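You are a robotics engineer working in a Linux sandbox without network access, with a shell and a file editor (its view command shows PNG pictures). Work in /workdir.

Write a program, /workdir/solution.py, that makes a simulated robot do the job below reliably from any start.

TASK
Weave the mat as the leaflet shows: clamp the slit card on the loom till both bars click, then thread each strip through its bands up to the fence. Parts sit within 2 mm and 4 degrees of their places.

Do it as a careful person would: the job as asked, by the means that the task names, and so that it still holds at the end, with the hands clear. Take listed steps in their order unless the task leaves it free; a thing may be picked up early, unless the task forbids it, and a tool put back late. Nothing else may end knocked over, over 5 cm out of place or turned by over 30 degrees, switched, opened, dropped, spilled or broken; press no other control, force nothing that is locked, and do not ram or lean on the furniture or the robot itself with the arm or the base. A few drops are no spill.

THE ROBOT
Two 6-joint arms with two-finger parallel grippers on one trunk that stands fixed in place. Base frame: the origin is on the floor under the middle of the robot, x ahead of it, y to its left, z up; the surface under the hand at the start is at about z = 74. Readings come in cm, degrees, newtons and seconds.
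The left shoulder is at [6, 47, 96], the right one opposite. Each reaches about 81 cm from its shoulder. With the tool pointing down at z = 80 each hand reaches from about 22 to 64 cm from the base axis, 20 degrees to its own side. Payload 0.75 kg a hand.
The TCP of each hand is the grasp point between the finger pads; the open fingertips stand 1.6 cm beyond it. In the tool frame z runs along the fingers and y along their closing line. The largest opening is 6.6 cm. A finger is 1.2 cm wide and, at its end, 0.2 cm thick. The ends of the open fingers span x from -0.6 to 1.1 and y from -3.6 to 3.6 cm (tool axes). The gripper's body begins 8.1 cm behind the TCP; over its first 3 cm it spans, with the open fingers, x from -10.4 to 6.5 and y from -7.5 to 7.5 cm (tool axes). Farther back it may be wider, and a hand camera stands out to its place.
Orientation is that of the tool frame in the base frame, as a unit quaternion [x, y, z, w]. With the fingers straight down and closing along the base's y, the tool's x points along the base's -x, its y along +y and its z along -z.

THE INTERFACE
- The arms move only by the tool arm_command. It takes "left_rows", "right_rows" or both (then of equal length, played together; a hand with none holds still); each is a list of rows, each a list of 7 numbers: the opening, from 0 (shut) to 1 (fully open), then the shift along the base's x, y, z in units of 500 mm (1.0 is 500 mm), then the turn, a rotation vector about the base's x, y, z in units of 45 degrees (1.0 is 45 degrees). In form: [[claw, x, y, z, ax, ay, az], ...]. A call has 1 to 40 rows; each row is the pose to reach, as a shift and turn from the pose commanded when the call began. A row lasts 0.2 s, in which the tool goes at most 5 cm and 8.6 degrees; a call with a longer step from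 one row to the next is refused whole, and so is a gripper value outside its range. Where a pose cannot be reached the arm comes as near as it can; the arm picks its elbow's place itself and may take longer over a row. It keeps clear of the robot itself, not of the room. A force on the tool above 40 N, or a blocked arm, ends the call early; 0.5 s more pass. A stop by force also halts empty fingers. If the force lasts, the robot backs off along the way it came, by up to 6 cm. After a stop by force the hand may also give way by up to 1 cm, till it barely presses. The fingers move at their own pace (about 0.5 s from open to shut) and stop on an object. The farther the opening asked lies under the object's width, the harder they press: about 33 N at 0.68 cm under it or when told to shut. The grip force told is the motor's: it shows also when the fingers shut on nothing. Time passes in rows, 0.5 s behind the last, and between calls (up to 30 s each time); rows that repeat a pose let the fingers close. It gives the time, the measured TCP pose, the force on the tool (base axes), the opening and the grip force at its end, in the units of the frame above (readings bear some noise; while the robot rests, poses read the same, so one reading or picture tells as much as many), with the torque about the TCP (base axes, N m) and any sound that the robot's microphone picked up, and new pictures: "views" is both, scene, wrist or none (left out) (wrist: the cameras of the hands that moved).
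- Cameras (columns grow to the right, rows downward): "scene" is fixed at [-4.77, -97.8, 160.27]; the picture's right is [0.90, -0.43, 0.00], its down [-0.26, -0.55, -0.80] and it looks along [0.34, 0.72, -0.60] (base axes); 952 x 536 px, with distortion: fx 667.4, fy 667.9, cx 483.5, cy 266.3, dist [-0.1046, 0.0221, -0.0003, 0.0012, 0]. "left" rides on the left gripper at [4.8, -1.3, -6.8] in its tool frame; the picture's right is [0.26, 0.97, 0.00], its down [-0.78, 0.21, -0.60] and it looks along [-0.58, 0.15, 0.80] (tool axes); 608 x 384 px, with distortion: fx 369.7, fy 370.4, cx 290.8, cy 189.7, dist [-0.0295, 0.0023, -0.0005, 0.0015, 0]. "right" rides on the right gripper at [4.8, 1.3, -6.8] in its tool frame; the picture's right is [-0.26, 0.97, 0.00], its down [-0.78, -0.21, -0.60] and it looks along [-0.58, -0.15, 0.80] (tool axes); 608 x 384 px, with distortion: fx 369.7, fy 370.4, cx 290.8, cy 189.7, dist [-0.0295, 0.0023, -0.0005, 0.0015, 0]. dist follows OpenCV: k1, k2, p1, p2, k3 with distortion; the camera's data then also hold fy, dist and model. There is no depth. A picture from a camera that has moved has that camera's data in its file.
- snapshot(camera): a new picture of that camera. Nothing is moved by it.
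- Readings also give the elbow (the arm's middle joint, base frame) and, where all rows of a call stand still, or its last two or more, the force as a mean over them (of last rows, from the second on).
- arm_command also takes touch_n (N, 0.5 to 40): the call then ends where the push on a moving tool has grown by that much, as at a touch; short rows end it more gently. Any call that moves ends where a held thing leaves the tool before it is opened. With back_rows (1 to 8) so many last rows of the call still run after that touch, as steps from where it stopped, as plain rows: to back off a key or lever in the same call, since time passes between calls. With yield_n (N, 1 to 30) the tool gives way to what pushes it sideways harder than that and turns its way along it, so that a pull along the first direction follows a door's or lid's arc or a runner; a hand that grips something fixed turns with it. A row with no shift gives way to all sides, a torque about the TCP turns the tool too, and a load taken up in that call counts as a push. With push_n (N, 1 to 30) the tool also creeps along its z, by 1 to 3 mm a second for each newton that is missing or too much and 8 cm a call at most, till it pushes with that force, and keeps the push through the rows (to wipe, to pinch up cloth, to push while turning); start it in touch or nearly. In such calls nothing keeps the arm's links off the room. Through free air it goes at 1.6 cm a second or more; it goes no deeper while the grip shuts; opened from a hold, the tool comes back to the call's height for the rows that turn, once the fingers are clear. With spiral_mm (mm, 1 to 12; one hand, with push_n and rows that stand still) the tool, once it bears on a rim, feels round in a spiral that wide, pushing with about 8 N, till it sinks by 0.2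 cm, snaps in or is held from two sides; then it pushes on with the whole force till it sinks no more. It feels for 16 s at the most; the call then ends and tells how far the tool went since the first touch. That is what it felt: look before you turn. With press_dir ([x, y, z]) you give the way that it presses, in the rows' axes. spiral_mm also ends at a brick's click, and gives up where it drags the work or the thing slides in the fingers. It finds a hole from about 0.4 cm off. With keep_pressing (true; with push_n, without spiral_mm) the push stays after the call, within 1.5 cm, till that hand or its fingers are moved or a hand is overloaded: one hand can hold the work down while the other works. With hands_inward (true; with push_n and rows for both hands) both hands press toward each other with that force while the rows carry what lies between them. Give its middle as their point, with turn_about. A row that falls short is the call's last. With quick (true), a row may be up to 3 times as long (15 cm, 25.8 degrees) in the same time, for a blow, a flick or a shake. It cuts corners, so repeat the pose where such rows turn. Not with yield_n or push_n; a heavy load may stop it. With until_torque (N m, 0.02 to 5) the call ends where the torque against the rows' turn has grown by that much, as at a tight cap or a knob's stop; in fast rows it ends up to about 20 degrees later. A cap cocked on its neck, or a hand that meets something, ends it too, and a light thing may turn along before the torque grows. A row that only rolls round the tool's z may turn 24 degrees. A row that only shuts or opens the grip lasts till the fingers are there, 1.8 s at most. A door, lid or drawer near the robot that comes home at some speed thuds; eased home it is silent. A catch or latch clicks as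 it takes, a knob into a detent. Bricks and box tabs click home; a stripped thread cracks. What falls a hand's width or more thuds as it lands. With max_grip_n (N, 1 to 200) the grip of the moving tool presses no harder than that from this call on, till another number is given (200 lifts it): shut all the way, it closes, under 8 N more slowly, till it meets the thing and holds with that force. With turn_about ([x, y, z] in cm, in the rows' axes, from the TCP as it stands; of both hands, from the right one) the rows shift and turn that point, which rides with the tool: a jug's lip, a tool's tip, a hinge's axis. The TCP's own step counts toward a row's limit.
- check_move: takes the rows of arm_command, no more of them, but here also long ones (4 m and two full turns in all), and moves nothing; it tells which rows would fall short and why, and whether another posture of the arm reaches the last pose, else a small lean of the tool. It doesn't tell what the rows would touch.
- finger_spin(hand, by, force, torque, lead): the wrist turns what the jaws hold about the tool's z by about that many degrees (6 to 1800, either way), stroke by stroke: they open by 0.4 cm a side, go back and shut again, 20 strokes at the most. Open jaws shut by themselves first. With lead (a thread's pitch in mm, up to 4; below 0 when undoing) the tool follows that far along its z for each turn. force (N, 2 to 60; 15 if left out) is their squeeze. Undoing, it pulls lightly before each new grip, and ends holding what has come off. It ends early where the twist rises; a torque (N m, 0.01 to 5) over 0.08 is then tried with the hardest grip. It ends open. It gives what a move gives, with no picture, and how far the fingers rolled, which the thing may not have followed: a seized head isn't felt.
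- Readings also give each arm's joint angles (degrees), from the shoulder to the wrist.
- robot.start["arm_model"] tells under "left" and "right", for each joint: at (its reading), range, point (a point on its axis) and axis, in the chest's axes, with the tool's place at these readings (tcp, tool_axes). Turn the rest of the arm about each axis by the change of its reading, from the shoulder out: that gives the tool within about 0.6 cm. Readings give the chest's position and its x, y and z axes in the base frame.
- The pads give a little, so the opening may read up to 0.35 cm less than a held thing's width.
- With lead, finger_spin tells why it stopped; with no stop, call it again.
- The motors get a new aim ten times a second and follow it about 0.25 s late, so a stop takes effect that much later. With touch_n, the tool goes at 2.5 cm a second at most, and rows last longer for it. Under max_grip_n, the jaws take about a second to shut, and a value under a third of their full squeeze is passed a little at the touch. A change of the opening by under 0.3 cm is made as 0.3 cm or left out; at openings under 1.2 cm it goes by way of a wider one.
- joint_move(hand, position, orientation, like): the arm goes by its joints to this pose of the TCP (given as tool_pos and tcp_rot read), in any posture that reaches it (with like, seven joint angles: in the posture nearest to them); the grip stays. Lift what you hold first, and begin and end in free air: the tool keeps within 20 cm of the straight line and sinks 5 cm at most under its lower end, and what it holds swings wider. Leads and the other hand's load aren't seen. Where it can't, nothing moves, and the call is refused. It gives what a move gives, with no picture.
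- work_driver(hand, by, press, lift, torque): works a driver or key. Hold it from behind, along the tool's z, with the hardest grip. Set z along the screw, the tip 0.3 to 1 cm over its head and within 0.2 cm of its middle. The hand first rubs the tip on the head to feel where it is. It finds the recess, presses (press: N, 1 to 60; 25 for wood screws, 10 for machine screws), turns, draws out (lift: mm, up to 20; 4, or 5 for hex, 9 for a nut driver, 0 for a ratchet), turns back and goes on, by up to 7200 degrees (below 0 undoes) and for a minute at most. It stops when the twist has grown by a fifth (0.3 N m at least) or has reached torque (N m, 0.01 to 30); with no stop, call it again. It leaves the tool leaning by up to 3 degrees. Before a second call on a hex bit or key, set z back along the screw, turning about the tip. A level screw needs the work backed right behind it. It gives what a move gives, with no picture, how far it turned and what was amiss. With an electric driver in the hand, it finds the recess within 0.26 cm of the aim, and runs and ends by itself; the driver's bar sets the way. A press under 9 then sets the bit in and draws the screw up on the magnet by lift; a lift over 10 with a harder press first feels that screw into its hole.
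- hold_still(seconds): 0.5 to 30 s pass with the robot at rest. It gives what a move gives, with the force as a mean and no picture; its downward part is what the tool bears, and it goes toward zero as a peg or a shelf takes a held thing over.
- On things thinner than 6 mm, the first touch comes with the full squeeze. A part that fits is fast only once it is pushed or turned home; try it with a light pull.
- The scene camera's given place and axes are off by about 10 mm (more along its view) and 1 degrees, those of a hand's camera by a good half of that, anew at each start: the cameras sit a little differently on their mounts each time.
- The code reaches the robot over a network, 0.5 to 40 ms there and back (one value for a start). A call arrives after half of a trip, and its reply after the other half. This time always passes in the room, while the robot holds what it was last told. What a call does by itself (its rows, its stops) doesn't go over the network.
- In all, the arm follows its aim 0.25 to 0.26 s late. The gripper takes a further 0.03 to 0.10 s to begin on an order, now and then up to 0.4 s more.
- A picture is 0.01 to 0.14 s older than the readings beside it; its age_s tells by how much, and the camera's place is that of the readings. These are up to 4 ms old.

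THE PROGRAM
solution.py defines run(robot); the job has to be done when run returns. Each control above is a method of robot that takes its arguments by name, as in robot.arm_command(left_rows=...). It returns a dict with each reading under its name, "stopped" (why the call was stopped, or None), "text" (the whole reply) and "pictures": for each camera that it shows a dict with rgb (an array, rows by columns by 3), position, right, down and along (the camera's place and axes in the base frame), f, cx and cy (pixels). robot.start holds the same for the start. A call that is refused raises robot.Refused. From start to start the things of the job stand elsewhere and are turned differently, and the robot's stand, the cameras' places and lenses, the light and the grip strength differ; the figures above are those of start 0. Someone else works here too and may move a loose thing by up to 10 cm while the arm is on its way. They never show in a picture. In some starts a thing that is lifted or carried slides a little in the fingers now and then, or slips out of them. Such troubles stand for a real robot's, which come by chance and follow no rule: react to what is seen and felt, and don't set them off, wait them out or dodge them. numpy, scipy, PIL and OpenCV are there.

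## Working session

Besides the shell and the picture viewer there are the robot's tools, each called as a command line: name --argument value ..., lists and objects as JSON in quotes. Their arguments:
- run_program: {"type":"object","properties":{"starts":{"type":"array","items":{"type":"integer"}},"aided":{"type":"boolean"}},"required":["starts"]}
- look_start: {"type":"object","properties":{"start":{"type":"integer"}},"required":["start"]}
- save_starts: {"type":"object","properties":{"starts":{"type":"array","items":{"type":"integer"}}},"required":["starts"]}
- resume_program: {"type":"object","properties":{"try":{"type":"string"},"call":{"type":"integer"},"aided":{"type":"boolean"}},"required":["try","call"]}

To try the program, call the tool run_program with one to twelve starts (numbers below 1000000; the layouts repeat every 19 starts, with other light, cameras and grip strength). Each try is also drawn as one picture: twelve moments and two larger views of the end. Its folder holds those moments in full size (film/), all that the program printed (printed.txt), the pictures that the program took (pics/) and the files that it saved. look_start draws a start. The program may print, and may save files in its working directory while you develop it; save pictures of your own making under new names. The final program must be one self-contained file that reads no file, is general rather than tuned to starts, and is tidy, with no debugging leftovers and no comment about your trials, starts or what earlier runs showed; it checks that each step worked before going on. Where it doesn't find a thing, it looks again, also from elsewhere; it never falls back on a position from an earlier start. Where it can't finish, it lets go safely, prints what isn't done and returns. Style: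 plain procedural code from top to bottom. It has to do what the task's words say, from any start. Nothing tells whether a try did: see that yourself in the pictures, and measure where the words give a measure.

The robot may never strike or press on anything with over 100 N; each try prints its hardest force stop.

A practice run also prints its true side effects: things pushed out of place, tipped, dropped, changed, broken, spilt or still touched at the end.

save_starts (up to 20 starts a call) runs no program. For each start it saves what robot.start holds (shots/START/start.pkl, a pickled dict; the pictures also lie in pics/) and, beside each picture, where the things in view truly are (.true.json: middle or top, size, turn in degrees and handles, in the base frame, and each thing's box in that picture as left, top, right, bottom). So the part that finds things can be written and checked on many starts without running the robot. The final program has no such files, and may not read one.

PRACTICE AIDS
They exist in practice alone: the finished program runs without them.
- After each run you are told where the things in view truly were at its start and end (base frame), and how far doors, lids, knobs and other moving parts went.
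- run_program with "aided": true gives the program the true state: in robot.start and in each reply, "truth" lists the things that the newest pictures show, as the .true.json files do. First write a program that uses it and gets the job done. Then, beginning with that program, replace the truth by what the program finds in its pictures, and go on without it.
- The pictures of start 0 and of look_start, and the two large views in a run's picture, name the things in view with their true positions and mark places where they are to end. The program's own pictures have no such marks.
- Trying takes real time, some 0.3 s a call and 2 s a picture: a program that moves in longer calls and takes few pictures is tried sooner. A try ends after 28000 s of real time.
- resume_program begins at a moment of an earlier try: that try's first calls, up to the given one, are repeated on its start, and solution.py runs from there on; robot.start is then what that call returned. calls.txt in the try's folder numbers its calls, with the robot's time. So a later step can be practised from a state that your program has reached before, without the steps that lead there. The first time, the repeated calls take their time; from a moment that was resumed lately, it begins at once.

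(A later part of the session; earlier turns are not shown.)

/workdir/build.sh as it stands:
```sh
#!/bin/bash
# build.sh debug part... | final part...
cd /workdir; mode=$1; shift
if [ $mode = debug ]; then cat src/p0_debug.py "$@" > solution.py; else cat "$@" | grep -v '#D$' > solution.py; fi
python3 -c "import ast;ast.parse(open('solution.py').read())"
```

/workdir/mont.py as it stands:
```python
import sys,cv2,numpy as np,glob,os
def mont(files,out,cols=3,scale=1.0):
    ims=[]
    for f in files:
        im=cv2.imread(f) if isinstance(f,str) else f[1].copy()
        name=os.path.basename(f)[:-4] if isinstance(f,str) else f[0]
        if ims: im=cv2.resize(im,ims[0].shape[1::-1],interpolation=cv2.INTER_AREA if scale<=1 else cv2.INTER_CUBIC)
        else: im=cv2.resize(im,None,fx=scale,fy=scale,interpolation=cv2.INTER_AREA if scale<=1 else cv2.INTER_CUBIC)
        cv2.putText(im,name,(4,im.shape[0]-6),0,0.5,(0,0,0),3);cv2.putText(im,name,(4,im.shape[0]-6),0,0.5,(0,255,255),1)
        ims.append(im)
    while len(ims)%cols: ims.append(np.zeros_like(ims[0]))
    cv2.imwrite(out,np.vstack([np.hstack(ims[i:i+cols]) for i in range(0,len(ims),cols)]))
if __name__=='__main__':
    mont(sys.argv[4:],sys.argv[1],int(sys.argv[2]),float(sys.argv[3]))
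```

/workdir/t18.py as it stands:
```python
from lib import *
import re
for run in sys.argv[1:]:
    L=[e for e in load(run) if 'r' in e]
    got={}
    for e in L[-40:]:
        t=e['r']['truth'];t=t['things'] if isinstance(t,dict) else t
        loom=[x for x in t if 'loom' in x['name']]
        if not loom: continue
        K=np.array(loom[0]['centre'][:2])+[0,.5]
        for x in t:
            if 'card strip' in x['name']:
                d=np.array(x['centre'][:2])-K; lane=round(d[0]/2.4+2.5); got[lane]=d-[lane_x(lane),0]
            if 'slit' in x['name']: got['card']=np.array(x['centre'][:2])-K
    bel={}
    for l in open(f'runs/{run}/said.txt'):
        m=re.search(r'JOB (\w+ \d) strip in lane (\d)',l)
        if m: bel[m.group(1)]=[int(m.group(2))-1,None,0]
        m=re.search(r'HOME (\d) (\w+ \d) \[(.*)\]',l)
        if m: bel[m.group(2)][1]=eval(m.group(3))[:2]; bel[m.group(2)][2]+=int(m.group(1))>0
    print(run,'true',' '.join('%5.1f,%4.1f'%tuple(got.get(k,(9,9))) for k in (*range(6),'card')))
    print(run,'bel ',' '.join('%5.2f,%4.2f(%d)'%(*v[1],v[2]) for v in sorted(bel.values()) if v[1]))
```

run_program --starts '[9,12,16,18,19,23,21,22,24,29,36,34]' --aided true

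```text
start 9: the program ran to its end; ended at 1537 s after 738 calls; force stops 0; side effects: none; picture: runs/016_start9/film.png
truly, at the start (base frame, cm): slit card middle [50.5, 24.6, 75.9], turned -88.0 degrees; red card strip middle [31.1, -13.8, 75.5], turned 97.0 degrees; blue card strip middle [37.0, -17.6, 75.9], turned -90.0 degrees; yellow card strip middle [61.0, -17.6, 75.9], turned -92.0 degrees; red card strip middle [39.9, -24.4, 75.9], turned -90.0 degrees; blue card strip middle [56.2, -17.6, 75.9], turned -90.0 degrees; yellow card strip middle [46.6, -17.6, 75.9], turned -92.0 degrees; clamp bar middle [66.0, 24.6, 75.6], turned -93.0 degrees; clamp bar middle [66.0, -17.4, 75.6], turned -87.0 degrees; weaving loom middle [50.5, 3.1, 76.9], turned -90.0 degrees; weaving board middle [61.5, 3.6, 74.4], turned -90.0 degrees; yellow painting t-shirt middle [63.2, -37.5, 79.2], its own corners (two of the hem, then the upper outer ends) [[74.2, -35.0, 79.5], [73.9, -42.5, 78.9], [66.0, -44.2, 79.1], [66.2, -31.2, 79.2]], the middle of its top edge [74.3, -37.3, 79.1], 28% lying open
truly, at the end (base frame, cm): slit card middle [50.5, 3.7, 78.7], turned -90.0 degrees; red card strip middle [51.8, 3.7, 78.8], turned -90.0 degrees; blue card strip middle [54.2, 3.7, 78.8], turned -90.0 degrees; yellow card strip middle [56.5, 3.7, 78.8], turned -90.0 degrees; red card strip middle [44.5, 3.7, 78.8], turned -90.0 degrees; blue card strip middle [47.0, 3.7, 78.8], turned -90.0 degrees; yellow card strip middle [49.3, 3.7, 78.8], turned -90.0 degrees; clamp bar middle [59.1, 3.6, 78.6], turned -90.0 degrees; clamp bar middle [41.9, 3.6, 78.6], turned -90.0 degrees; yellow painting t-shirt middle [63.2, -37.5, 79.2], its own corners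 (two of the hem, then the upper outer ends) [[74.2, -35.0, 79.5], [73.9, -42.5, 78.9], [66.0, -44.2, 79.1], [66.2, -31.2, 79.2]], the middle of its top edge [74.3, -37.3, 79.1], 28% lying open; folded yellow t-shirt middle [64.0, -38.4, 77.1], turned -89.0 degrees; folded yellow t-shirt middle [65.0, -38.0, 75.0], turned -91.0 degrees; white wavy ring middle [59.0, -56.8, 74.5], turned -38.0 degrees
Mishap: the yellow 1 is not in the fingers
Mishap: the yellow 1 is not in the fingers
Mishap: the yellow 1 is not in the fingers
Mishap: the yellow 1 has been moved
The mat is woven.

start 12: the program ran to its end; ended at 1281 s after 634 calls; force stops 0; side effects: none; picture: runs/016_start12/film.png
truly, at the start (base frame, cm): slit card middle [45.5, 19.6, 75.9], turned -88.0 degrees; red card strip middle [46.4, -22.6, 75.9], turned -88.0 degrees; blue card strip middle [29.8, -28.6, 75.9], turned -85.0 degrees; yellow card strip middle [56.0, -22.6, 75.9], turned -92.0 degrees; red card strip middle [35.3, -28.0, 75.9], turned 87.0 degrees; blue card strip middle [51.2, -22.6, 75.9], turned -90.0 degrees; yellow card strip middle [41.6, -22.6, 75.9], turned -92.0 degrees; clamp bar middle [61.0, 19.6, 75.6], turned -93.0 degrees; clamp bar middle [61.0, -22.4, 75.6], turned -87.0 degrees; weaving loom middle [45.5, -1.9, 76.9], turned -90.0 degrees; weaving board middle [56.5, -1.4, 74.4], turned -90.0 degrees; yellow painting t-shirt middle [58.2, -42.5, 79.2], its own corners (two of the hem, then the upper outer ends) [[69.2, -40.0, 79.5], [68.9, -47.5, 78.9], [61.0, -49.2, 79.1], [61.2, -36.2, 79.2]], the middle of its top edge [69.3, -42.3, 79.1], 28% lying open; folded yellow t-shirt middle [59.0, -43.4, 77.1], turned -89.0 degrees;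 mat leaflet middle [74.9, -1.4, 88.2], turned -90.0 degrees
truly, at the end (base frame, cm): slit card middle [45.5, -1.3, 78.7], turned -90.0 degrees; red card strip middle [46.7, -1.3, 78.8], turned -90.0 degrees; blue card strip middle [49.1, -1.3, 78.8], turned -90.0 degrees; yellow card strip middle [51.4, -1.3, 78.8], turned -90.0 degrees; red card strip middle [39.5, -1.3, 78.8], turned -90.0 degrees; blue card strip middle [41.9, -1.3, 78.8], turned -90.0 degrees; yellow card strip middle [44.3, -1.3, 78.8], turned -90.0 degrees; clamp bar middle [54.1, -1.4, 78.6], turned -90.0 degrees; clamp bar middle [36.9, -1.4, 78.6], turned -90.0 degrees; yellow painting t-shirt middle [58.2, -42.5, 79.2], its own corners (two of the hem, then the upper outer ends) [[69.2, -40.0, 79.5], [68.9, -47.5, 78.9], [61.0, -49.2, 79.1], [61.2, -36.2, 79.2]], the middle of its top edge [69.3, -42.3, 79.1], 28% lying open; folded yellow t-shirt middle [59.0, -43.4, 77.1], turned -89.0 degrees; folded yellow t-shirt middle [60.0, -43.0, 75.0], turned -91.0 degrees; white wavy ring middle [54.0, -61.8, 74.5], turned -38.0 degrees; weaving loom middle [45.5, -1.9, 76.9], turned -90.0 degrees
The mat is woven.

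start 16: the program ran to its end; ended at 1378 s after 680 calls; force stops 0; side effects: none; picture: runs/016_start16/film.png
truly, at the start (base frame, cm): slit card middle [50.5, 24.6, 75.9], turned -88.0 degrees; red card strip middle [51.4, -17.6, 75.9], turned -88.0 degrees; blue card strip middle [30.4, -24.5, 75.0], turned 105.0 degrees; yellow card strip middle [61.0, -17.6, 75.9], turned -92.0 degrees; red card strip middle [41.8, -17.6, 75.9], turned -88.0 degrees; blue card strip middle [56.2, -17.6, 75.9], turned -90.0 degrees; yellow card strip middle [46.6, -17.6, 75.9], turned -92.0 degrees; clamp bar middle [66.0, 24.6, 75.6], turned -93.0 degrees; clamp bar middle [66.0, -17.4, 75.6], turned -87.0 degrees; weaving loom middle [50.5, 3.1, 76.9], turned -90.0 degrees; weaving board middle [61.5, 3.6, 74.4], turned -90.0 degrees; yellow painting t-shirt middle [63.2, -37.5, 79.2], its own corners (two of the hem, then the upper outer ends) [[74.2, -35.0, 79.5], [73.9, -42.5, 78.9], [66.0, -44.2, 79.1], [66.2, -31.2, 79.2]], the middle of its top edge [74.3, -37.3, 79.1], 28% lying open; folded yellow t-shirt middle [64.0, -38.4, 77.1], turned -89.0 degrees; folded yellow t-shirt middle [65.0, -38.0, 75.0], turned -91.0 degrees
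truly, at the end (base frame, cm): slit card middle [50.5, 3.7, 78.7], turned -90.0 degrees; red card strip middle [51.7, 3.7, 78.8], turned -90.0 degrees; blue card strip middle [54.1, 3.7, 78.8], turned -90.0 degrees; yellow card strip middle [56.5, 3.7, 78.8], turned -90.0 degrees; red card strip middle [44.6, 3.7, 78.8], turned -90.0 degrees; blue card strip middle [46.9, 3.7, 78.8], turned -90.0 degrees; yellow card strip middle [49.3, 3.7, 78.8], turned -90.0 degrees; clamp bar middle [59.1, 3.6, 78.6], turned -90.0 degrees; clamp bar middle [41.9, 3.6, 78.6], turned -90.0 degrees; yellow painting t-shirt middle [63.2, -37.5, 79.2], its own corners (two of the hem, then the upper outer ends) [[74.2, -35.0, 79.5], [73.9, -42.5, 78.9], [66.0, -44.2, 79.1], [66.2, -31.2, 79.2]], the middle of its top edge [74.3, -37.3, 79.1], 28% lying open; folded yellow t-shirt middle [64.0, -38.4, 77.1], turned -89.0 degrees; white wavy ring middle [59.0, -56.8, 74.5], turned -38.0 degrees; folded yellow t-shirt middle [65.0, -38.0, 75.0], turned -91.0 degrees
Mishap: the bar 1 has been moved
The mat is woven.

start 18: the program ran to its end; ended at 1342 s after 646 calls; force stops 0; side effects: none; picture: runs/016_start18/film.png
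truly, at the start (base frame, cm): slit card middle [40.5, 14.6, 75.9], turned -88.0 degrees; red card strip middle [41.4, -27.6, 75.9], turned -88.0 degrees; blue card strip middle [27.0, -27.6, 75.9], turned -90.0 degrees; yellow card strip middle [51.0, -27.6, 75.9], turned -92.0 degrees; red card strip middle [31.8, -27.6, 75.9], turned -88.0 degrees; blue card strip middle [46.2, -27.6, 75.9], turned -90.0 degrees; yellow card strip middle [36.6, -27.6, 75.9], turned -92.0 degrees; clamp bar middle [56.0, 14.6, 75.6], turned -93.0 degrees; clamp bar middle [56.0, -27.4, 75.6], turned -87.0 degrees; weaving loom middle [40.5, -6.9, 76.9], turned -90.0 degrees; weaving board middle [51.5, -6.4, 74.4], turned -90.0 degrees; yellow painting t-shirt middle [53.2, -47.5, 79.2], its own corners (two of the hem, then the upper outer ends) [[64.2, -45.0, 79.5], [63.9, -52.5, 78.9], [56.0, -54.2, 79.1], [56.2, -41.2, 79.2]], the middle of its top edge [64.3, -47.3, 79.1], 28% lying open; folded yellow t-shirt middle [54.0, -48.4, 77.1], turned -89.0 degrees; folded yellow t-shirt middle [55.0, -48.0, 75.0], turned -91.0 degrees; mat leaflet middle [69.9, -6.4, 88.2], turned -90.0 degrees
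truly, at the end (base frame, cm): slit card middle [40.5, -6.3, 78.7], turned -90.0 degrees; red card strip middle [41.7, -6.3, 78.8], turned -90.0 degrees; blue card strip middle [37.0, -6.3, 78.8], turned -90.0 degrees; yellow card strip middle [46.6, -6.3, 78.8], turned -90.0 degrees; red card strip middle [34.5, -6.3, 78.8], turned -90.0 degrees; blue card strip middle [44.1, -6.3, 78.8], turned -90.0 degrees; yellow card strip middle [39.4, -6.3, 78.8], turned -90.0 degrees; clamp bar middle [31.9, -6.4, 78.6], turned -90.0 degrees; clamp bar middle [49.1, -6.4, 78.6], turned -90.0 degrees; yellow painting t-shirt middle [53.2, -47.5, 79.2], its own corners (two of the hem, then the upper outer ends) [[64.2, -45.0, 79.5], [63.9, -52.5, 78.9], [56.0, -54.2, 79.1], [56.2, -41.2, 79.2]], the middle of its top edge [64.3, -47.3, 79.1], 28% lying open; folded yellow t-shirt middle [54.0, -48.4, 77.1], turned -89.0 degrees; folded yellow t-shirt middle [55.0, -48.0, 75.0], turned -91.0 degrees; weaving loom middle [40.5, -6.9, 76.9], turned -90.0 degrees; white wavy ring middle [49.0, -66.8, 74.5], turned -38.0 degrees
The mat is woven.

start 19: the program ran to its end; ended at 1446 s after 662 calls; force stops 0; side effects: none; picture: runs/016_start19/film.png
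truly, at the start (base frame, cm): slit card middle [45.5, 24.6, 75.9], turned -88.0 degrees; red card strip middle [46.4, -17.6, 75.9], turned -88.0 degrees; blue card strip middle [29.1, -10.4, 75.9], turned 91.0 degrees; yellow card strip middle [56.0, -17.6, 75.9], turned -92.0 degrees; red card strip middle [30.5, -28.4, 75.7], turned 91.0 degrees; blue card strip middle [51.2, -17.6, 75.9], turned -90.0 degrees; yellow card strip middle [41.6, -17.6, 75.9], turned -92.0 degrees; clamp bar middle [61.0, 24.6, 75.6], turned -93.0 degrees; clamp bar middle [65.2, -22.8, 75.6], turned 8.0 degrees; weaving loom middle [45.5, 3.1, 76.9], turned -90.0 degrees; yellow painting t-shirt middle [58.2, -37.5, 79.2], its own corners (two of the hem, then the upper outer ends) [[69.2, -35.0, 79.5], [68.9, -42.5, 78.9], [61.0, -44.2, 79.1], [61.2, -31.2, 79.2]], the middle of its top edge [69.3, -37.3, 79.1], 28% lying open; folded yellow t-shirt middle [59.0, -38.4, 77.1], turned -89.0 degrees; weaving board middle [56.5, 3.6, 74.4], turned -90.0 degrees; folded yellow t-shirt middle [60.0, -38.0, 75.0], turned -91.0 degrees
truly, at the end (base frame, cm): slit card middle [45.5, 3.7, 78.7], turned -90.0 degrees; red card strip middle [39.5, 3.7, 78.8], turned -90.0 degrees; blue card strip middle [49.1, 3.7, 78.8], turned -90.0 degrees; yellow card strip middle [51.6, 3.7, 78.8], turned -90.0 degrees; red card strip middle [46.7, 3.7, 78.8], turned -90.0 degrees; blue card strip middle [41.9, 3.7, 78.8], turned -90.0 degrees; yellow card strip middle [44.4, 3.7, 78.8], turned -90.0 degrees; clamp bar middle [54.1, 3.6, 78.6], turned -90.0 degrees; clamp bar middle [36.9, 3.6, 78.6], turned 90.0 degrees; yellow painting t-shirt middle [58.2, -37.5, 79.2], its own corners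 (two of the hem, then the upper outer ends) [[69.2, -35.0, 79.5], [68.9, -42.5, 78.9], [61.0, -44.2, 79.1], [61.2, -31.2, 79.2]], the middle of its top edge [69.3, -37.3, 79.1], 28% lying open; folded yellow t-shirt middle [59.0, -38.4, 77.1], turned -89.0 degrees; folded yellow t-shirt middle [60.0, -38.0, 75.0], turned -91.0 degrees; white wavy ring middle [54.0, -56.8, 74.5], turned -38.0 degrees; weaving loom middle [45.5, 3.1, 76.9], turned -90.0 degrees
The mat is woven.

start 23: the program ran to its end; ended at 1389 s after 758 calls; force stops 0; side effects: none; picture: runs/016_start23/film.png
truly, at the start (base frame, cm): slit card middle [50.5, 14.6, 75.9], turned -88.0 degrees; red card strip middle [33.3, -36.0, 76.0], turned -94.0 degrees; blue card strip middle [37.0, -27.6, 75.9], turned -90.0 degrees; yellow card strip middle [61.0, -27.6, 75.9], turned -92.0 degrees; red card strip middle [41.8, -27.6, 75.9], turned -88.0 degrees; blue card strip middle [56.2, -27.6, 75.9], turned -90.0 degrees; yellow card strip middle [28.8, -34.7, 75.0], turned 89.0 degrees; clamp bar middle [66.0, 14.6, 75.6], turned -93.0 degrees; clamp bar middle [66.0, -27.4, 75.6], turned -87.0 degrees; weaving loom middle [50.5, -6.9, 76.9], turned -90.0 degrees; yellow painting t-shirt middle [63.2, -47.5, 79.2], its own corners (two of the hem, then the upper outer ends) [[74.2, -45.0, 79.5], [73.9, -52.5, 78.9], [66.0, -54.2, 79.1], [66.2, -41.2, 79.2]], the middle of its top edge [74.3, -47.3, 79.1], 28% lying open; folded yellow t-shirt middle [64.0, -48.4, 77.1], turned -89.0 degrees; weaving board middle [61.5, -6.4, 74.4], turned -90.0 degrees; folded yellow t-shirt middle [65.0, -48.0, 75.0], turned -91.0 degrees
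truly, at the end (base frame, cm): slit card middle [50.4, -6.3, 78.7], turned -90.0 degrees; red card strip middle [51.7, -6.4, 78.8], turned -90.0 degrees; blue card strip middle [54.1, -6.4, 78.8], turned -90.0 degrees; yellow card strip middle [56.4, -6.4, 78.8], turned -90.0 degrees; red card strip middle [44.5, -6.4, 78.8], turned -90.0 degrees; blue card strip middle [46.9, -6.4, 78.8], turned -90.0 degrees; yellow card strip middle [49.3, -6.4, 78.8], turned -90.0 degrees; clamp bar middle [41.9, -6.4, 78.6], turned -90.0 degrees; clamp bar middle [59.1, -6.4, 78.6], turned -90.0 degrees; yellow painting t-shirt middle [63.2, -47.5, 79.2], its own corners (two of the hem, then the upper outer ends) [[74.2, -45.0, 79.5], [73.9, -52.5, 78.9], [66.0, -54.2, 79.1], [66.2, -41.2, 79.2]], the middle of its top edge [74.3, -47.3, 79.1], 28% lying open; folded yellow t-shirt middle [64.0, -48.4, 77.1], turned -89.0 degrees; folded yellow t-shirt middle [65.0, -48.0, 75.0], turned -91.0 degrees; weaving loom middle [50.5, -6.9, 76.9], turned -90.0 degrees
Mishap: the blue 1 does not go through its bands
The mat is woven.

start 21: the program ran to its end; ended at 1543 s after 752 calls; force stops 0; side effects: none; picture: runs/016_start21/film.png
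truly, at the start (base frame, cm): slit card middle [55.5, 19.6, 75.9], turned -88.0 degrees; red card strip middle [56.4, -22.6, 75.9], turned -88.0 degrees; blue card strip middle [42.0, -22.6, 75.9], turned -90.0 degrees; yellow card strip middle [66.0, -22.6, 75.9], turned -92.0 degrees; red card strip middle [46.8, -22.6, 75.9], turned -88.0 degrees; blue card strip middle [61.2, -22.6, 75.9], turned -90.0 degrees; yellow card strip middle [34.7, -16.7, 75.0], turned 100.0 degrees; clamp bar middle [71.0, 19.6, 75.6], turned -93.0 degrees; clamp bar middle [71.0, -22.4, 75.6], turned -87.0 degrees; weaving loom middle [55.5, -1.9, 76.9], turned -90.0 degrees; weaving board middle [66.5, -1.4, 74.4], turned -90.0 degrees; yellow painting t-shirt middle [68.2, -42.5, 79.2], its own corners (two of the hem, then the upper outer ends) [[79.2, -40.0, 79.5], [78.9, -47.5, 78.9], [71.0, -49.2, 79.1], [71.2, -36.2, 79.2]], the middle of its top edge [79.3, -42.3, 79.1], 28% lying open
truly, at the end (base frame, cm): slit card middle [55.5, -1.3, 78.7], turned -90.0 degrees; red card strip middle [56.7, -1.4, 78.8], turned -90.0 degrees; blue card strip middle [51.9, -1.3, 78.8], turned -90.0 degrees; yellow card strip middle [61.5, -1.3, 78.8], turned -90.0 degrees; red card strip middle [49.5, -1.3, 78.8], turned -90.0 degrees; blue card strip middle [59.1, -1.3, 78.8], turned -90.0 degrees; yellow card strip middle [54.3, -1.3, 78.8], turned -90.0 degrees; clamp bar middle [64.1, -1.4, 78.6], turned 90.0 degrees; clamp bar middle [46.9, -1.4, 78.6], turned -90.0 degrees; yellow painting t-shirt middle [68.2, -42.5, 79.2], its own corners (two of the hem, then the upper outer ends) [[79.2, -40.0, 79.5], [78.9, -47.5, 78.9], [71.0, -49.2, 79.1], [71.2, -36.2, 79.2]],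 the middle of its top edge [79.3, -42.3, 79.1], 28% lying open
Mishap: the yellow 1 is not in the fingers
Mishap: the yellow 1 is not in the fingers
The mat is woven.

start 22: the program ran to its end; ended at 1329 s after 609 calls; force stops 0; side effects: none; picture: runs/016_start22/film.png
truly, at the start (base frame, cm): slit card middle [40.5, 29.6, 75.9], turned -88.0 degrees; red card strip middle [41.4, -12.6, 75.9], turned -88.0 degrees; blue card strip middle [27.3, -21.4, 75.9], turned 73.0 degrees; yellow card strip middle [51.0, -12.6, 75.9], turned -92.0 degrees; red card strip middle [33.3, -20.0, 75.9], turned -90.0 degrees; blue card strip middle [46.2, -12.6, 75.9], turned -90.0 degrees; yellow card strip middle [36.6, -12.6, 75.9], turned -92.0 degrees; clamp bar middle [56.0, 29.6, 75.6], turned -93.0 degrees; clamp bar middle [56.0, -12.4, 75.6], turned -87.0 degrees; weaving loom middle [40.5, 8.1, 76.9], turned -90.0 degrees; yellow painting t-shirt middle [53.2, -32.5, 79.2], its own corners (two of the hem, then the upper outer ends) [[64.2, -30.0, 79.5], [63.9, -37.5, 78.9], [56.0, -39.2, 79.1], [56.2, -26.2, 79.2]], the middle of its top edge [64.3, -32.3, 79.1], 28% lying open; weaving board middle [51.5, 8.6, 74.4], turned -90.0 degrees; folded yellow t-shirt middle [54.0, -33.4, 77.1], turned -89.0 degrees; folded yellow t-shirt middle [55.0, -33.0, 75.0], turned -91.0 degrees
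truly, at the end (base frame, cm): slit card middle [40.5, 8.7, 78.7], turned -90.0 degrees; red card strip middle [34.6, 8.7, 78.8], turned -90.0 degrees; blue card strip middle [44.1, 8.7, 78.8], turned -90.0 degrees; yellow card strip middle [46.5, 8.7, 78.8], turned -90.0 degrees; red card strip middle [41.8, 8.7, 78.8], turned -90.0 degrees; blue card strip middle [37.0, 8.7, 78.8], turned -90.0 degrees; yellow card strip middle [39.2, 8.7, 78.8], turned -90.0 degrees; clamp bar middle [49.1, 8.6, 78.6], turned 90.0 degrees; clamp bar middle [31.9, 8.6, 78.6], turned -90.0 degrees; yellow painting t-shirt middle [53.2, -32.5, 79.2], its own corners (two of the hem, then the upper outer ends) [[64.2, -30.0, 79.5], [63.9, -37.5, 78.9], [56.0, -39.2, 79.1], [56.2, -26.2, 79.2]], the middle of its top edge [64.3, -32.3, 79.1], 28% lying open; folded yellow t-shirt middle [54.0, -33.4, 77.1], turned -89.0 degrees; white wavy ring middle [49.0, -51.8, 74.5], turned -38.0 degrees; folded yellow t-shirt middle [55.0, -33.0, 75.0], turned -91.0 degrees; weaving loom middle [40.5, 8.1, 76.9], turned -90.0 degrees; orange wavy ring middle [49.0, -64.3, 74.5], turned -97.0 degrees; white wavy ring middle [61.0, -51.7, 74.5], turned -83.0 degrees
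The mat is woven.

start 24: the program ran to its end; ended at 1641 s after 821 calls; force stops 0; side effects: none; picture: runs/016_start24/film.png
truly, at the start (base frame, cm): slit card middle [51.5, 28.6, 75.9], turned 91.0 degrees; red card strip middle [51.4, -12.6, 75.9], turned -88.0 degrees; blue card strip middle [29.0, -20.6, 75.0], turned -87.0 degrees; yellow card strip middle [61.0, -12.6, 75.9], turned -92.0 degrees; red card strip middle [31.5, 2.3, 75.7], turned -105.0 degrees; blue card strip middle [39.2, -17.3, 75.9], turned 92.0 degrees; yellow card strip middle [46.6, -12.6, 75.9], turned -92.0 degrees; clamp bar middle [66.0, 29.6, 75.6], turned -93.0 degrees; clamp bar middle [66.0, -12.4, 75.6], turned -87.0 degrees; weaving loom middle [50.5, 8.1, 76.9], turned -90.0 degrees; weaving board middle [61.5, 8.6, 74.4], turned -90.0 degrees; yellow painting t-shirt middle [63.2, -32.5, 79.2], its own corners (two of the hem, then the upper outer ends) [[74.2, -30.0, 79.5], [73.9, -37.5, 78.9], [66.0, -39.2, 79.1], [66.2, -26.2, 79.2]], the middle of its top edge [74.3, -32.3, 79.1], 28% lying open
truly, at the end (base frame, cm): slit card middle [50.5, 8.8, 78.7], turned -90.0 degrees; red card strip middle [44.5, 8.8, 78.8], turned -90.0 degrees; blue card strip middle [54.1, 8.7, 78.8], turned -90.0 degrees; yellow card strip middle [56.6, 8.8, 78.8], turned -90.0 degrees; red card strip middle [51.7, 8.7, 78.8], turned -89.0 degrees; blue card strip middle [46.9, 8.7, 78.8], turned -89.0 degrees; yellow card strip middle [49.3, 8.7, 78.8], turned -89.0 degrees; clamp bar middle [59.1, 8.7, 78.6], turned -90.0 degrees; clamp bar middle [41.9, 8.7, 78.6], turned -90.0 degrees; yellow painting t-shirt middle [63.2, -32.5, 79.2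], its own corners (two of the hem, then the upper outer ends) [[74.2, -30.0, 79.5], [73.9, -37.5, 78.9], [66.0, -39.2, 79.1], [66.2, -26.2, 79.2]], the middle of its top edge [74.3, -32.3, 79.1], 28% lying open; white wavy ring middle [59.0, -51.8, 74.5], turned -38.0 degrees; folded yellow t-shirt middle [64.0, -33.4, 77.1], turned -89.0 degrees; folded yellow t-shirt middle [65.0, -33.0, 75.0], turned -91.0 degrees; weaving loom middle [50.5, 8.2, 76.9], turned -90.0 degrees
Mishap: the red 2 does not go through its bands
The mat is woven.

start 29: the program ran to its end; ended at 1458 s after 693 calls; force stops 0; side effects: none; picture: runs/016_start29/film.png
truly, at the start (base frame, cm): slit card middle [45.5, 14.6, 75.9], turned -88.0 degrees; red card strip middle [46.4, -27.6, 75.9], turned -88.0 degrees; blue card strip middle [32.0, -27.6, 75.9], turned -90.0 degrees; yellow card strip middle [56.0, -27.6, 75.9], turned -92.0 degrees; red card strip middle [36.8, -31.8, 75.9], turned -89.0 degrees; blue card strip middle [51.2, -27.6, 75.9], turned -90.0 degrees; yellow card strip middle [41.6, -27.6, 75.9], turned -92.0 degrees; clamp bar middle [61.0, 14.6, 75.6], turned -93.0 degrees; clamp bar middle [61.0, -27.4, 75.6], turned -87.0 degrees; weaving loom middle [45.5, -6.9, 76.9], turned -90.0 degrees; weaving board middle [56.5, -6.4, 74.4], turned -90.0 degrees; yellow painting t-shirt middle [58.2, -47.5, 79.2], its own corners (two of the hem, then the upper outer ends) [[69.2, -45.0, 79.5], [68.9, -52.5, 78.9], [61.0, -54.2, 79.1], [61.2, -41.2, 79.2]], the middle of its top edge [69.3, -47.3, 79.1], 28% lying open; folded yellow t-shirt middle [59.0, -48.4, 77.1], turned -89.0 degrees; folded yellow t-shirt middle [60.0, -48.0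, 75.0], turned -91.0 degrees; mat leaflet middle [74.9, -6.4, 88.2], turned -90.0 degrees; white wavy ring middle [54.0, -66.8, 74.5], turned -38.0 degrees
truly, at the end (base frame, cm): slit card middle [45.5, -6.3, 78.7], turned -90.0 degrees; red card strip middle [46.6, -6.3, 78.8], turned -90.0 degrees; blue card strip middle [41.8, -6.3, 78.8], turned -90.0 degrees; yellow card strip middle [51.5, -6.3, 78.8], turned -90.0 degrees; red card strip middle [39.4, -6.3, 78.8], turned -90.0 degrees; blue card strip middle [49.1, -6.3, 78.8], turned -90.0 degrees; yellow card strip middle [44.3, -6.3, 78.8], turned -90.0 degrees; clamp bar middle [36.9, -6.4, 78.6], turned -90.0 degrees; clamp bar middle [54.1, -6.4, 78.6], turned -90.0 degrees; yellow painting t-shirt middle [58.2, -47.5, 79.2], its own corners (two of the hem, then the upper outer ends) [[69.2, -45.0, 79.5], [68.9, -52.5, 78.9], [61.0, -54.2, 79.1], [61.2, -41.2, 79.2]], the middle of its top edge [69.3, -47.3, 79.1], 28% lying open; folded yellow t-shirt middle [59.0, -48.4, 77.1], turned -89.0 degrees; folded yellow t-shirt middle [60.0, -48.0, 75.0], turned -91.0 degrees; weaving loom middle [45.5, -6.9, 76.9], turned -90.0 degrees; white wavy ring middle [54.0, -66.8, 74.5], turned -38.0 degrees
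Mishap: the yellow 1 has been moved
The mat is woven.

start 36: the program ran to its end; ended at 1264 s after 614 calls; force stops 0; side effects: none; picture: runs/016_start36/film.png
truly, at the start (base frame, cm): slit card middle [40.5, 14.6, 75.9], turned -88.0 degrees; red card strip middle [41.4, -27.6, 75.9], turned -88.0 degrees; blue card strip middle [27.0, -27.6, 75.9], turned -90.0 degrees; yellow card strip middle [51.0, -27.6, 75.9], turned -92.0 degrees; red card strip middle [31.8, -27.6, 75.9], turned -88.0 degrees; blue card strip middle [46.2, -27.6, 75.9], turned -90.0 degrees; yellow card strip middle [36.6, -27.6, 75.9], turned -92.0 degrees; clamp bar middle [56.0, 14.6, 75.6], turned -93.0 degrees; clamp bar middle [56.0, -27.4, 75.6], turned -87.0 degrees; weaving loom middle [40.5, -6.9, 76.9], turned -90.0 degrees; weaving board middle [51.5, -6.4, 74.4], turned -90.0 degrees; yellow painting t-shirt middle [53.2, -47.5, 79.2], its own corners (two of the hem, then the upper outer ends) [[64.2, -45.0, 79.5], [63.9, -52.5, 78.9], [56.0, -54.2, 79.1], [56.2, -41.2, 79.2]], the middle of its top edge [64.3, -47.3, 79.1], 28% lying open; folded yellow t-shirt middle [54.0, -48.4, 77.1], turned -89.0 degrees; folded yellow t-shirt middle [55.0, -48.0, 75.0], turned -91.0 degrees; mat leaflet middle [69.9, -6.4, 88.2], turned -90.0 degrees
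truly, at the end (base frame, cm): slit card middle [40.5, -6.3, 78.7], turned -90.0 degrees; red card strip middle [41.7, -6.3, 78.8], turned -90.0 degrees; blue card strip middle [44.1, -6.3, 78.8], turned -90.0 degrees; yellow card strip middle [46.5, -6.3, 78.8], turned -90.0 degrees; red card strip middle [34.5, -6.4, 78.8], turned -90.0 degrees; blue card strip middle [36.9, -6.4, 78.8], turned -90.0 degrees; yellow card strip middle [39.3, -6.3, 78.8], turned -90.0 degrees; clamp bar middle [31.9, -6.4, 78.6], turned -90.0 degrees; clamp bar middle [49.1, -6.4, 78.6], turned -90.0 degrees; yellow painting t-shirt middle [53.2, -47.5, 79.2], its own corners (two of the hem, then the upper outer ends) [[64.2, -45.0, 79.5], [63.9, -52.5, 78.9], [56.0, -54.2, 79.1], [56.2, -41.2, 79.2]], the middle of its top edge [64.3, -47.3, 79.1], 28% lying open; folded yellow t-shirt middle [54.0, -48.4, 77.1], turned -89.0 degrees; folded yellow t-shirt middle [55.0, -48.0, 75.0], turned -91.0 degrees; weaving loom middle [40.5, -6.9, 76.9], turned -90.0 degrees; white wavy ring middle [49.0, -66.8, 74.5], turned -38.0 degrees; weaving board middle [51.5, -6.4, 74.4], turned -90.0 degrees
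Mishap: no free way for the left arm
The mat is woven.

start 34: the program ran to its end; ended at 1278 s after 646 calls; force stops 0; side effects: none; picture: runs/016_start34/film.png
truly, at the start (base frame, cm): slit card middle [50.5, 14.6, 75.9], turned -88.0 degrees; red card strip middle [51.4, -27.6, 75.9], turned -88.0 degrees; blue card strip middle [34.7, -28.4, 75.9], turned 96.0 degrees; yellow card strip middle [61.0, -27.6, 75.9], turned -92.0 degrees; red card strip middle [41.8, -27.6, 75.9], turned -88.0 degrees; blue card strip middle [29.0, -26.6, 75.0], turned 89.0 degrees; yellow card strip middle [46.6, -27.6, 75.9], turned -92.0 degrees; clamp bar middle [69.9, 20.4, 75.6], turned -157.0 degrees; clamp bar middle [66.0, -27.4, 75.6], turned -87.0 degrees; weaving loom middle [50.5, -6.9, 76.9], turned -90.0 degrees; yellow painting t-shirt middle [63.2, -47.5, 79.2], its own corners (two of the hem, then the upper outer ends) [[74.2, -45.0, 79.5], [73.9, -52.5, 78.9], [66.0, -54.2, 79.1], [66.2, -41.2, 79.2]], the middle of its top edge [74.3, -47.3, 79.1], 28% lying open; weaving board middle [61.5, -6.4, 74.4], turned -90.0 degrees; folded yellow t-shirt middle [64.0, -48.4, 77.1], turned -89.0 degrees; folded yellow t-shirt middle [65.0, -48.0, 75.0], turned -91.0 degrees; white wavy ring middle [59.0, -66.8, 74.5], turned -38.0 degrees
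truly, at the end (base frame, cm): slit card middle [50.4, -6.3, 78.7], turned -90.0 degrees; red card strip middle [51.7, -6.3, 78.8], turned -90.0 degrees; blue card strip middle [46.9, -6.3, 78.8], turned -90.0 degrees; yellow card strip middle [56.5, -6.4, 78.8], turned -90.0 degrees; red card strip middle [44.5, -6.3, 78.8], turned -90.0 degrees; blue card strip middle [54.1, -6.3, 78.8], turned -90.0 degrees; yellow card strip middle [49.2, -6.3, 78.8], turned -90.0 degrees; clamp bar middle [41.9, -6.4, 78.6], turned 90.0 degrees; clamp bar middle [59.1, -6.4, 78.6], turned -90.0 degrees; yellow painting t-shirt middle [63.2, -47.5, 79.2], its own corners (two of the hem, then the upper outer ends) [[74.2, -45.0, 79.5], [73.9, -52.5, 78.9], [66.0, -54.2, 79.1], [66.2, -41.2, 79.2]], the middle of its top edge [74.3, -47.3, 79.1], 28% lying open; folded yellow t-shirt middle [64.0, -48.4, 77.1], turned -89.0 degrees; folded yellow t-shirt middle [65.0, -48.0, 75.0], turned -91.0 degrees; weaving loom middle [50.5, -6.9, 76.9], turned -90.0 degrees
Mishap: the bar 1 has been moved
The mat is woven.
```

```bash
cd /workdir && export OPENBLAS_NUM_THREADS=1; ./build.sh final src/p[1-9]*.py; python3 t18.py runs/016_start* 2>&1 | tail -90
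```

```text
Traceback (most recent call last):
  File "/workdir/t18.py", line 4, in <module>
    L=[e for e in load(run) if 'r' in e]
                  ~~~~^^^^^
  File "/workdir/lib.py", line 10, in load
    def load(run): return pickle.load(open(f'/workdir/runs/{run}/log.pkl','rb'))
                                      ~~~~^^^^^^^^^^^^^^^^^^^^^^^^^^^^^^^^^^^^^
FileNotFoundError: [Errno 2] No such file or directory: '/workdir/runs/runs/016_start12/log.pkl'
```

```bash
cd /workdir && export OPENBLAS_NUM_THREADS=1 && cat miss.py; cat t18.py
```

```text
# miss.py "RUN RUN.." cols scale [first last]: draws the pictures that led to a TROUBLE right after a MISSED look
import sys,re,pickle
from fits import drawn,mont
ims=[]
for run in sys.argv[1].split():
    lines=open(f'runs/{run}/said.txt').read().split('\n')
    ns=[int(re.search(r'#(\d+)',a).group(1)) for a,b in zip(lines,lines[1:]) if 'MISSED' in a and 'TROUBLE' in b]
    if not ns: continue
    P=[e for e in pickle.load(open(f'runs/{run}/log.pkl','rb')) if 'picture' in e]
    for i,e in enumerate(P):
        if e['n'] in ns: ims.append(('%s %d #%d'%(run,i,e['n']),drawn(e,float(sys.argv[3]))))
if len(sys.argv)>4: ims=ims[int(sys.argv[4]):int(sys.argv[5])]
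print(len(ims)); mont(ims,'my/a.png',int(sys.argv[2]),1)
from lib import *
import re
for run in sys.argv[1:]:
    L=[e for e in load(run) if 'r' in e]
    got={}
    for e in L[-40:]:
        t=e['r']['truth'];t=t['things'] if isinstance(t,dict) else t
        loom=[x for x in t if 'loom' in x['name']]
        if not loom: continue
        K=np.array(loom[0]['centre'][:2])+[0,.5]
        for x in t:
            if 'card strip' in x['name']:
                d=np.array(x['centre'][:2])-K; lane=round(d[0]/2.4+2.5); got[lane]=d-[lane_x(lane),0]
            if 'slit' in x['name']: got['card']=np.array(x['centre'][:2])-K
    bel={}
    for l in open(f'runs/{run}/said.txt'):
        m=re.search(r'JOB (\w+ \d) strip in lane (\d)',l)
        if m: bel[m.group(1)]=[int(m.group(2))-1,None,0]
        m=re.search(r'HOME (\d) (\w+ \d) \[(.*)\]',l)
        if m: bel[m.group(2)][1]=eval(m.group(3))[:2]; bel[m.group(2)][2]+=int(m.group(1))>0
    print(run,'true',' '.join('%5.1f,%4.1f'%tuple(got.get(k,(9,9))) for k in (*range(6),'card')))
    print(run,'bel ',' '.join('%5.2f,%4.2f(%d)'%(*v[1],v[2]) for v in sorted(bel.values()) if v[1]))
```

```bash
cd /workdir && export OPENBLAS_NUM_THREADS=1 && R=$(cd runs; ls -d 016_*); python3 t18.py $R 2>&1 | tail -30; python3 miss.py "$R" 3 0.9
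```

```text
016_start12 true   0.0, 0.1  -0.0, 0.1  -0.0, 0.1   0.0, 0.1   0.0, 0.1  -0.1, 0.1   0.0, 0.1
016_start12 bel  -0.01,-0.03(1) -0.00,-0.03(1) -0.01,0.05(1)  0.00,-0.03(1) -0.01,-0.03(1) -0.04,-0.04(1)
016_start16 true   0.1, 0.1  -0.0, 0.1  -0.0, 0.1   0.0, 0.1   0.0, 0.1   0.0, 0.1   0.0, 0.1
016_start16 bel   0.08,-0.04(1)  0.02,-0.03(1) -0.01,-0.03(1)  0.05,-0.03(1)  0.01,-0.02(1) -0.00,-0.04(1)
016_start18 true   0.0, 0.1   0.1, 0.1   0.1, 0.1   0.0, 0.1   0.0, 0.1   0.1, 0.1   0.0, 0.1
016_start18 bel  -0.02,-0.04(2)  0.05,-0.05(1)  0.06,-0.04(1) -0.04,-0.04(1)  0.04,-0.04(1)  0.07,-0.07(1)
016_start19 true   0.0, 0.1  -0.0, 0.1   0.1, 0.1   0.0, 0.1   0.0, 0.1   0.1, 0.1   0.0, 0.1
016_start19 bel  -0.02,-0.04(1) -0.05,-0.05(1)  0.10,-0.02(1) -0.05,-0.04(2) -0.04,-0.04(1)  0.11,-0.04(1)
016_start21 true   0.0, 0.1  -0.0, 0.1  -0.0, 0.1   0.0, 0.0   0.0, 0.1   0.0, 0.1   0.0, 0.1
016_start21 bel   0.04,-0.04(1)  0.04,-0.04(1)  0.03,-0.02(1)  0.04,-0.05(1)  0.05,-0.03(1)  0.00,-0.02(1)
016_start22 true   0.1, 0.1   0.1, 0.1  -0.1, 0.1   0.1, 0.1   0.0, 0.1   0.0, 0.1   0.0, 0.1
016_start22 bel   0.06,-0.02(1)  0.07,-0.03(1) -0.01,-0.01(1)  0.07,-0.03(1) -0.01,-0.04(0) -0.06,-0.04(1)
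016_start23 true   0.0, 0.0  -0.0, 0.0  -0.0, 0.0   0.0, 0.0   0.0, 0.0  -0.1, 0.0  -0.1, 0.1
016_start23 bel   0.02,-0.07(1)  0.02,-0.07(1)  0.03,-0.03(1)  0.01,-0.09(1)  0.02,-0.02(1) -0.05,-0.04(1)
016_start24 true   0.0, 0.1  -0.0, 0.0  -0.0, 0.0   0.0, 0.0   0.0, 0.0   0.1, 0.1   0.0, 0.1
016_start24 bel   0.06,-0.01(2)  0.03,-0.07(1)  0.01,-0.06(1)  0.05,-0.08(1)  0.04,-0.08(2)  0.10,-0.03(1)
016_start29 true  -0.1, 0.1  -0.1, 0.1  -0.0, 0.1  -0.1, 0.1   0.0, 0.1   0.0, 0.1   0.0, 0.1
016_start29 bel  -0.07,-0.06(2) -0.10,-0.03(1) -0.03,-0.03(1) -0.10,-0.03(1) -0.03,-0.03(1)  0.07,-0.02(1)
016_start34 true   0.0, 0.1  -0.0, 0.1  -0.1, 0.1   0.0, 0.1   0.0, 0.1   0.0, 0.0  -0.1, 0.1
016_start34 bel  -0.02,-0.05(1) -0.01,-0.04(1) -0.05,-0.03(1) -0.02,-0.04(1)  0.03,-0.03(1) -0.01,-0.08(0)
016_start36 true   0.0, 0.0  -0.0, 0.0  -0.0, 0.1   0.0, 0.1   0.0, 0.1   0.0, 0.1   0.0, 0.1
016_start36 bel   0.01,-0.06(1)  0.01,-0.05(0) -0.03,-0.03(1)  0.02,-0.05(0)  0.05,-0.04(1) -0.01,-0.04(1)
016_start9 true   0.0, 0.1   0.1, 0.1  -0.0, 0.1   0.1, 0.1   0.1, 0.1   0.0, 0.1   0.0, 0.1
016_start9 bel   0.02,-0.02(1)  0.05,-0.04(1) -0.03,-0.03(1)  0.04,-0.01(1)  0.05,-0.04(1)  0.00,-0.00(1)
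9
```

View /workdir/my/a.png

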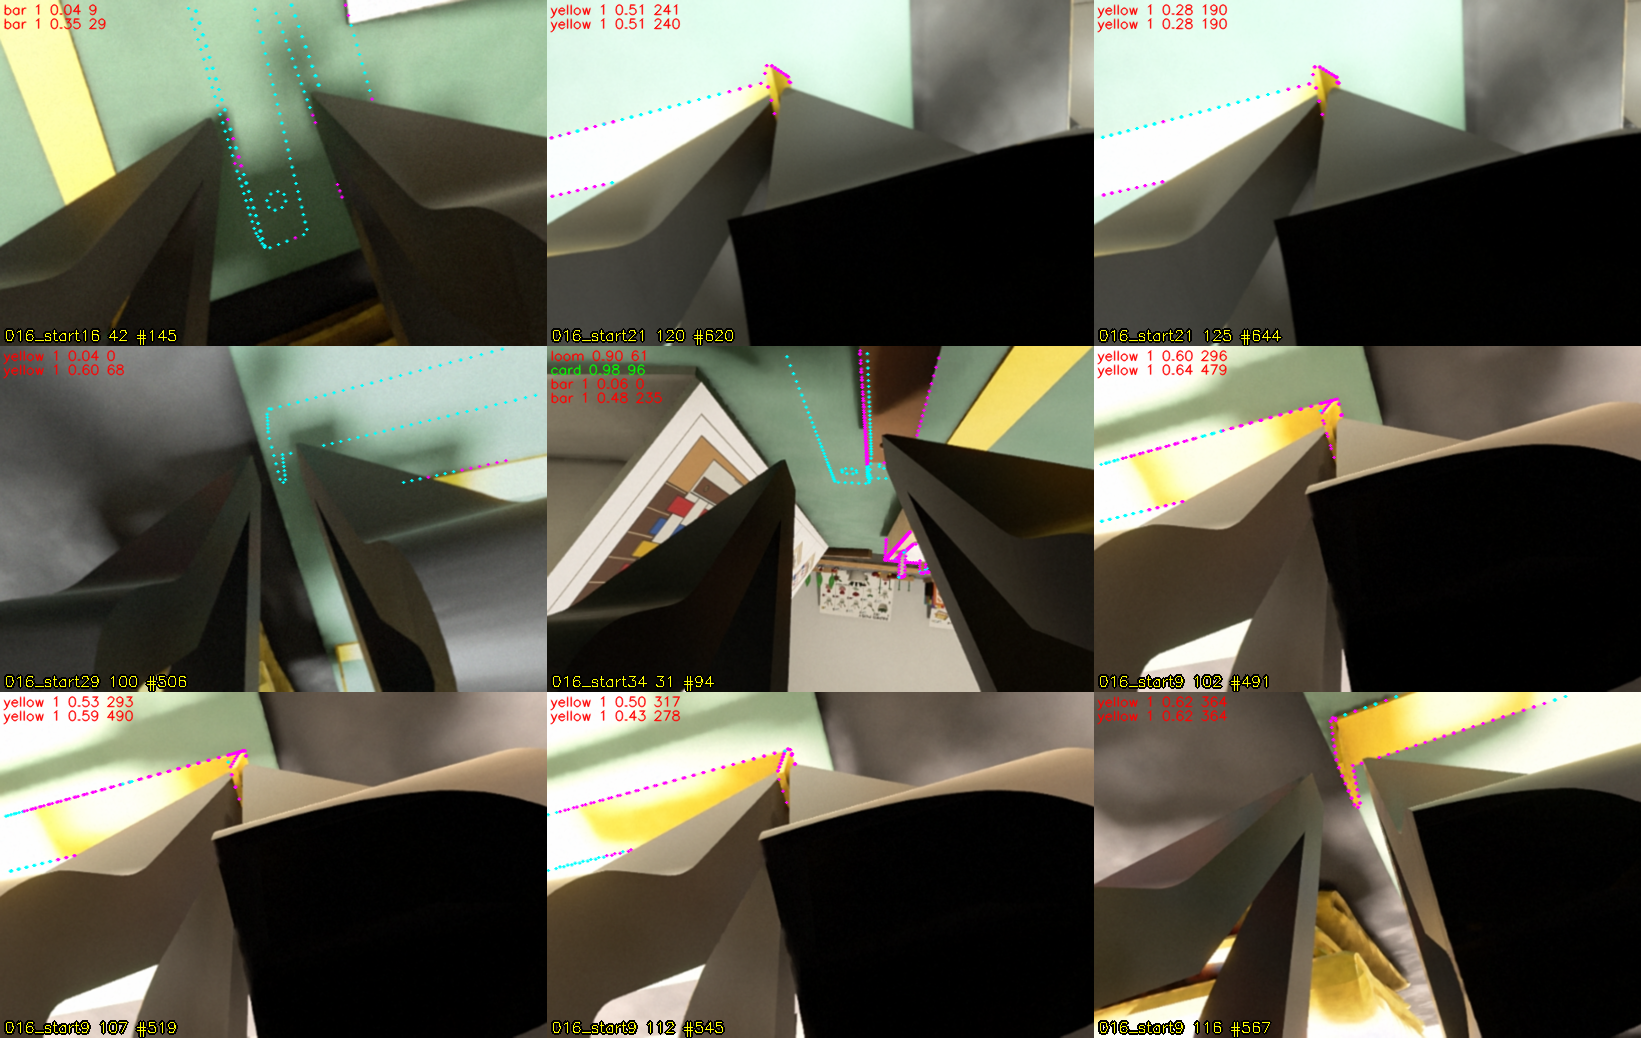

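```bash
cd /workdir && export OPENBLAS_NUM_THREADS=1; cat t23.py; cat lib.py; cat ed.py
```

```text
# shares of true fits (as logged) and of displaced decoys with the present code
import lib
from lib import *
lib.say=lambda *a:0
T_,F_=[],[]
rng=np.random.default_rng(1)
for run in ('015_start1','015_start6','015_start9','015_start13','012_start0'):
    for i,e in enumerate(pics(run)):
        names={f['name'] for f in e['fits'] if e['state']['PARENT'].get(f['name']) in (None,'left','right') and f['name'] in e['state']['MODEL'] and f['name'] not in('loom','left','right')}
        for n in names:
            v=view_of(e); m=measure(v,n,2); T_.append((m['share'],m['length'],run,i,n))
            if PARENT[n] is None:
                a=rng.uniform(0,7); POSE[n]=POSE[n]@shift(*rng.uniform(2,8)*np.array([np.cos(a),np.sin(a)]))
                ok=track(v,n)
                if not ok: allow_slip(n,.5); ok=track(v,n,tries=4,share=.72)
                F_.append((ok and np.linalg.norm((where(n)-e['state']['POSE'][n])[:3,3])>1,run,i,n))
s=np.array([t[0] for t in T_]); print(len(s),np.percentile(s,[1,3,5,10,25,50]),'missed',[(round(t[0],2),int(t[1]),t[2][2:],*t[3:]) for t in T_ if t[0]<.62 or t[1]<80])
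print('false',sum(f[0] for f in F_),len(F_),[f[1:] for f in F_ if f[0]])
import glob,sys
sys.path.insert(0,'dev')
exec(''.join(open(f).read() for f in sorted(glob.glob('/workdir/src/p[0-9]*.py'))))
from mont import mont
np.set_printoptions(precision=2,suppress=True,linewidth=200)
def restore(s):
    for k in('POSE','PARENT','SLOT','JOINTS','GAP','AIM','CLAW','BIAS','BAND'): globals()[k].clear(); globals()[k].update(s[k])
    COV[:]=s['COV']; MODEL.clear()
    for n in s['MODEL']: MODEL[n]=build(finger_faces(GAP[n]),.1) if n in HANDS else build(board_faces(),5) if n=='board' else shape_of(n)
def load(run): return pickle.load(open(f'/workdir/runs/{run}/log.pkl','rb'))
def pics(run): return [e for e in load(run) if 'picture' in e]
def view_of(e): restore(e['state']); h=e['camera'].split()[0]; DEBUG['reply']={}; DEBUG['log'].clear(); return take_view(h,dict(pictures={h:e['picture']}))
def bgr(v): return np.ascontiguousarray(v['rgb'][:,:,::-1].clip(0,255).astype(np.uint8))

import json
class Stub:
    def __init__(s,n): s.start=pickle.load(open(f'/workdir/shots/{n}/start.pkl','rb')); s.truth=json.load(open(f'/workdir/shots/{n}/pics/000_scene.true.json'))['things']
    def joint_move(s,**k): return s.start
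def fresh(n):
    for d in(POSE,PARENT,SLOT,MODEL,JOINTS,GAP,PLACED): d.clear()
    COV[:]=0; DEBUG['log'].clear(); r=Stub(n); begin(r); return r
def sub(f,a,b,n=1):
    f='/workdir/src/'+[x for x in __import__('os').listdir('/workdir/src') if x.startswith(f)][0]
    s=open(f).read(); assert s.count(a)>=1,(f,a); assert n==0 or s.count(a)==1,('many',f,a); open(f,'w').write(s.replace(a,b))
def between(f,a,b,new):
    f='/workdir/src/'+[x for x in __import__('os').listdir('/workdir/src') if x.startswith(f)][0]
    s=open(f).read(); assert s.count(a)==1,('many',a); i=s.index(a); j=s.index(b,i+1) if b else len(s); open(f,'w').write(s[:i]+new+s[j:])
```

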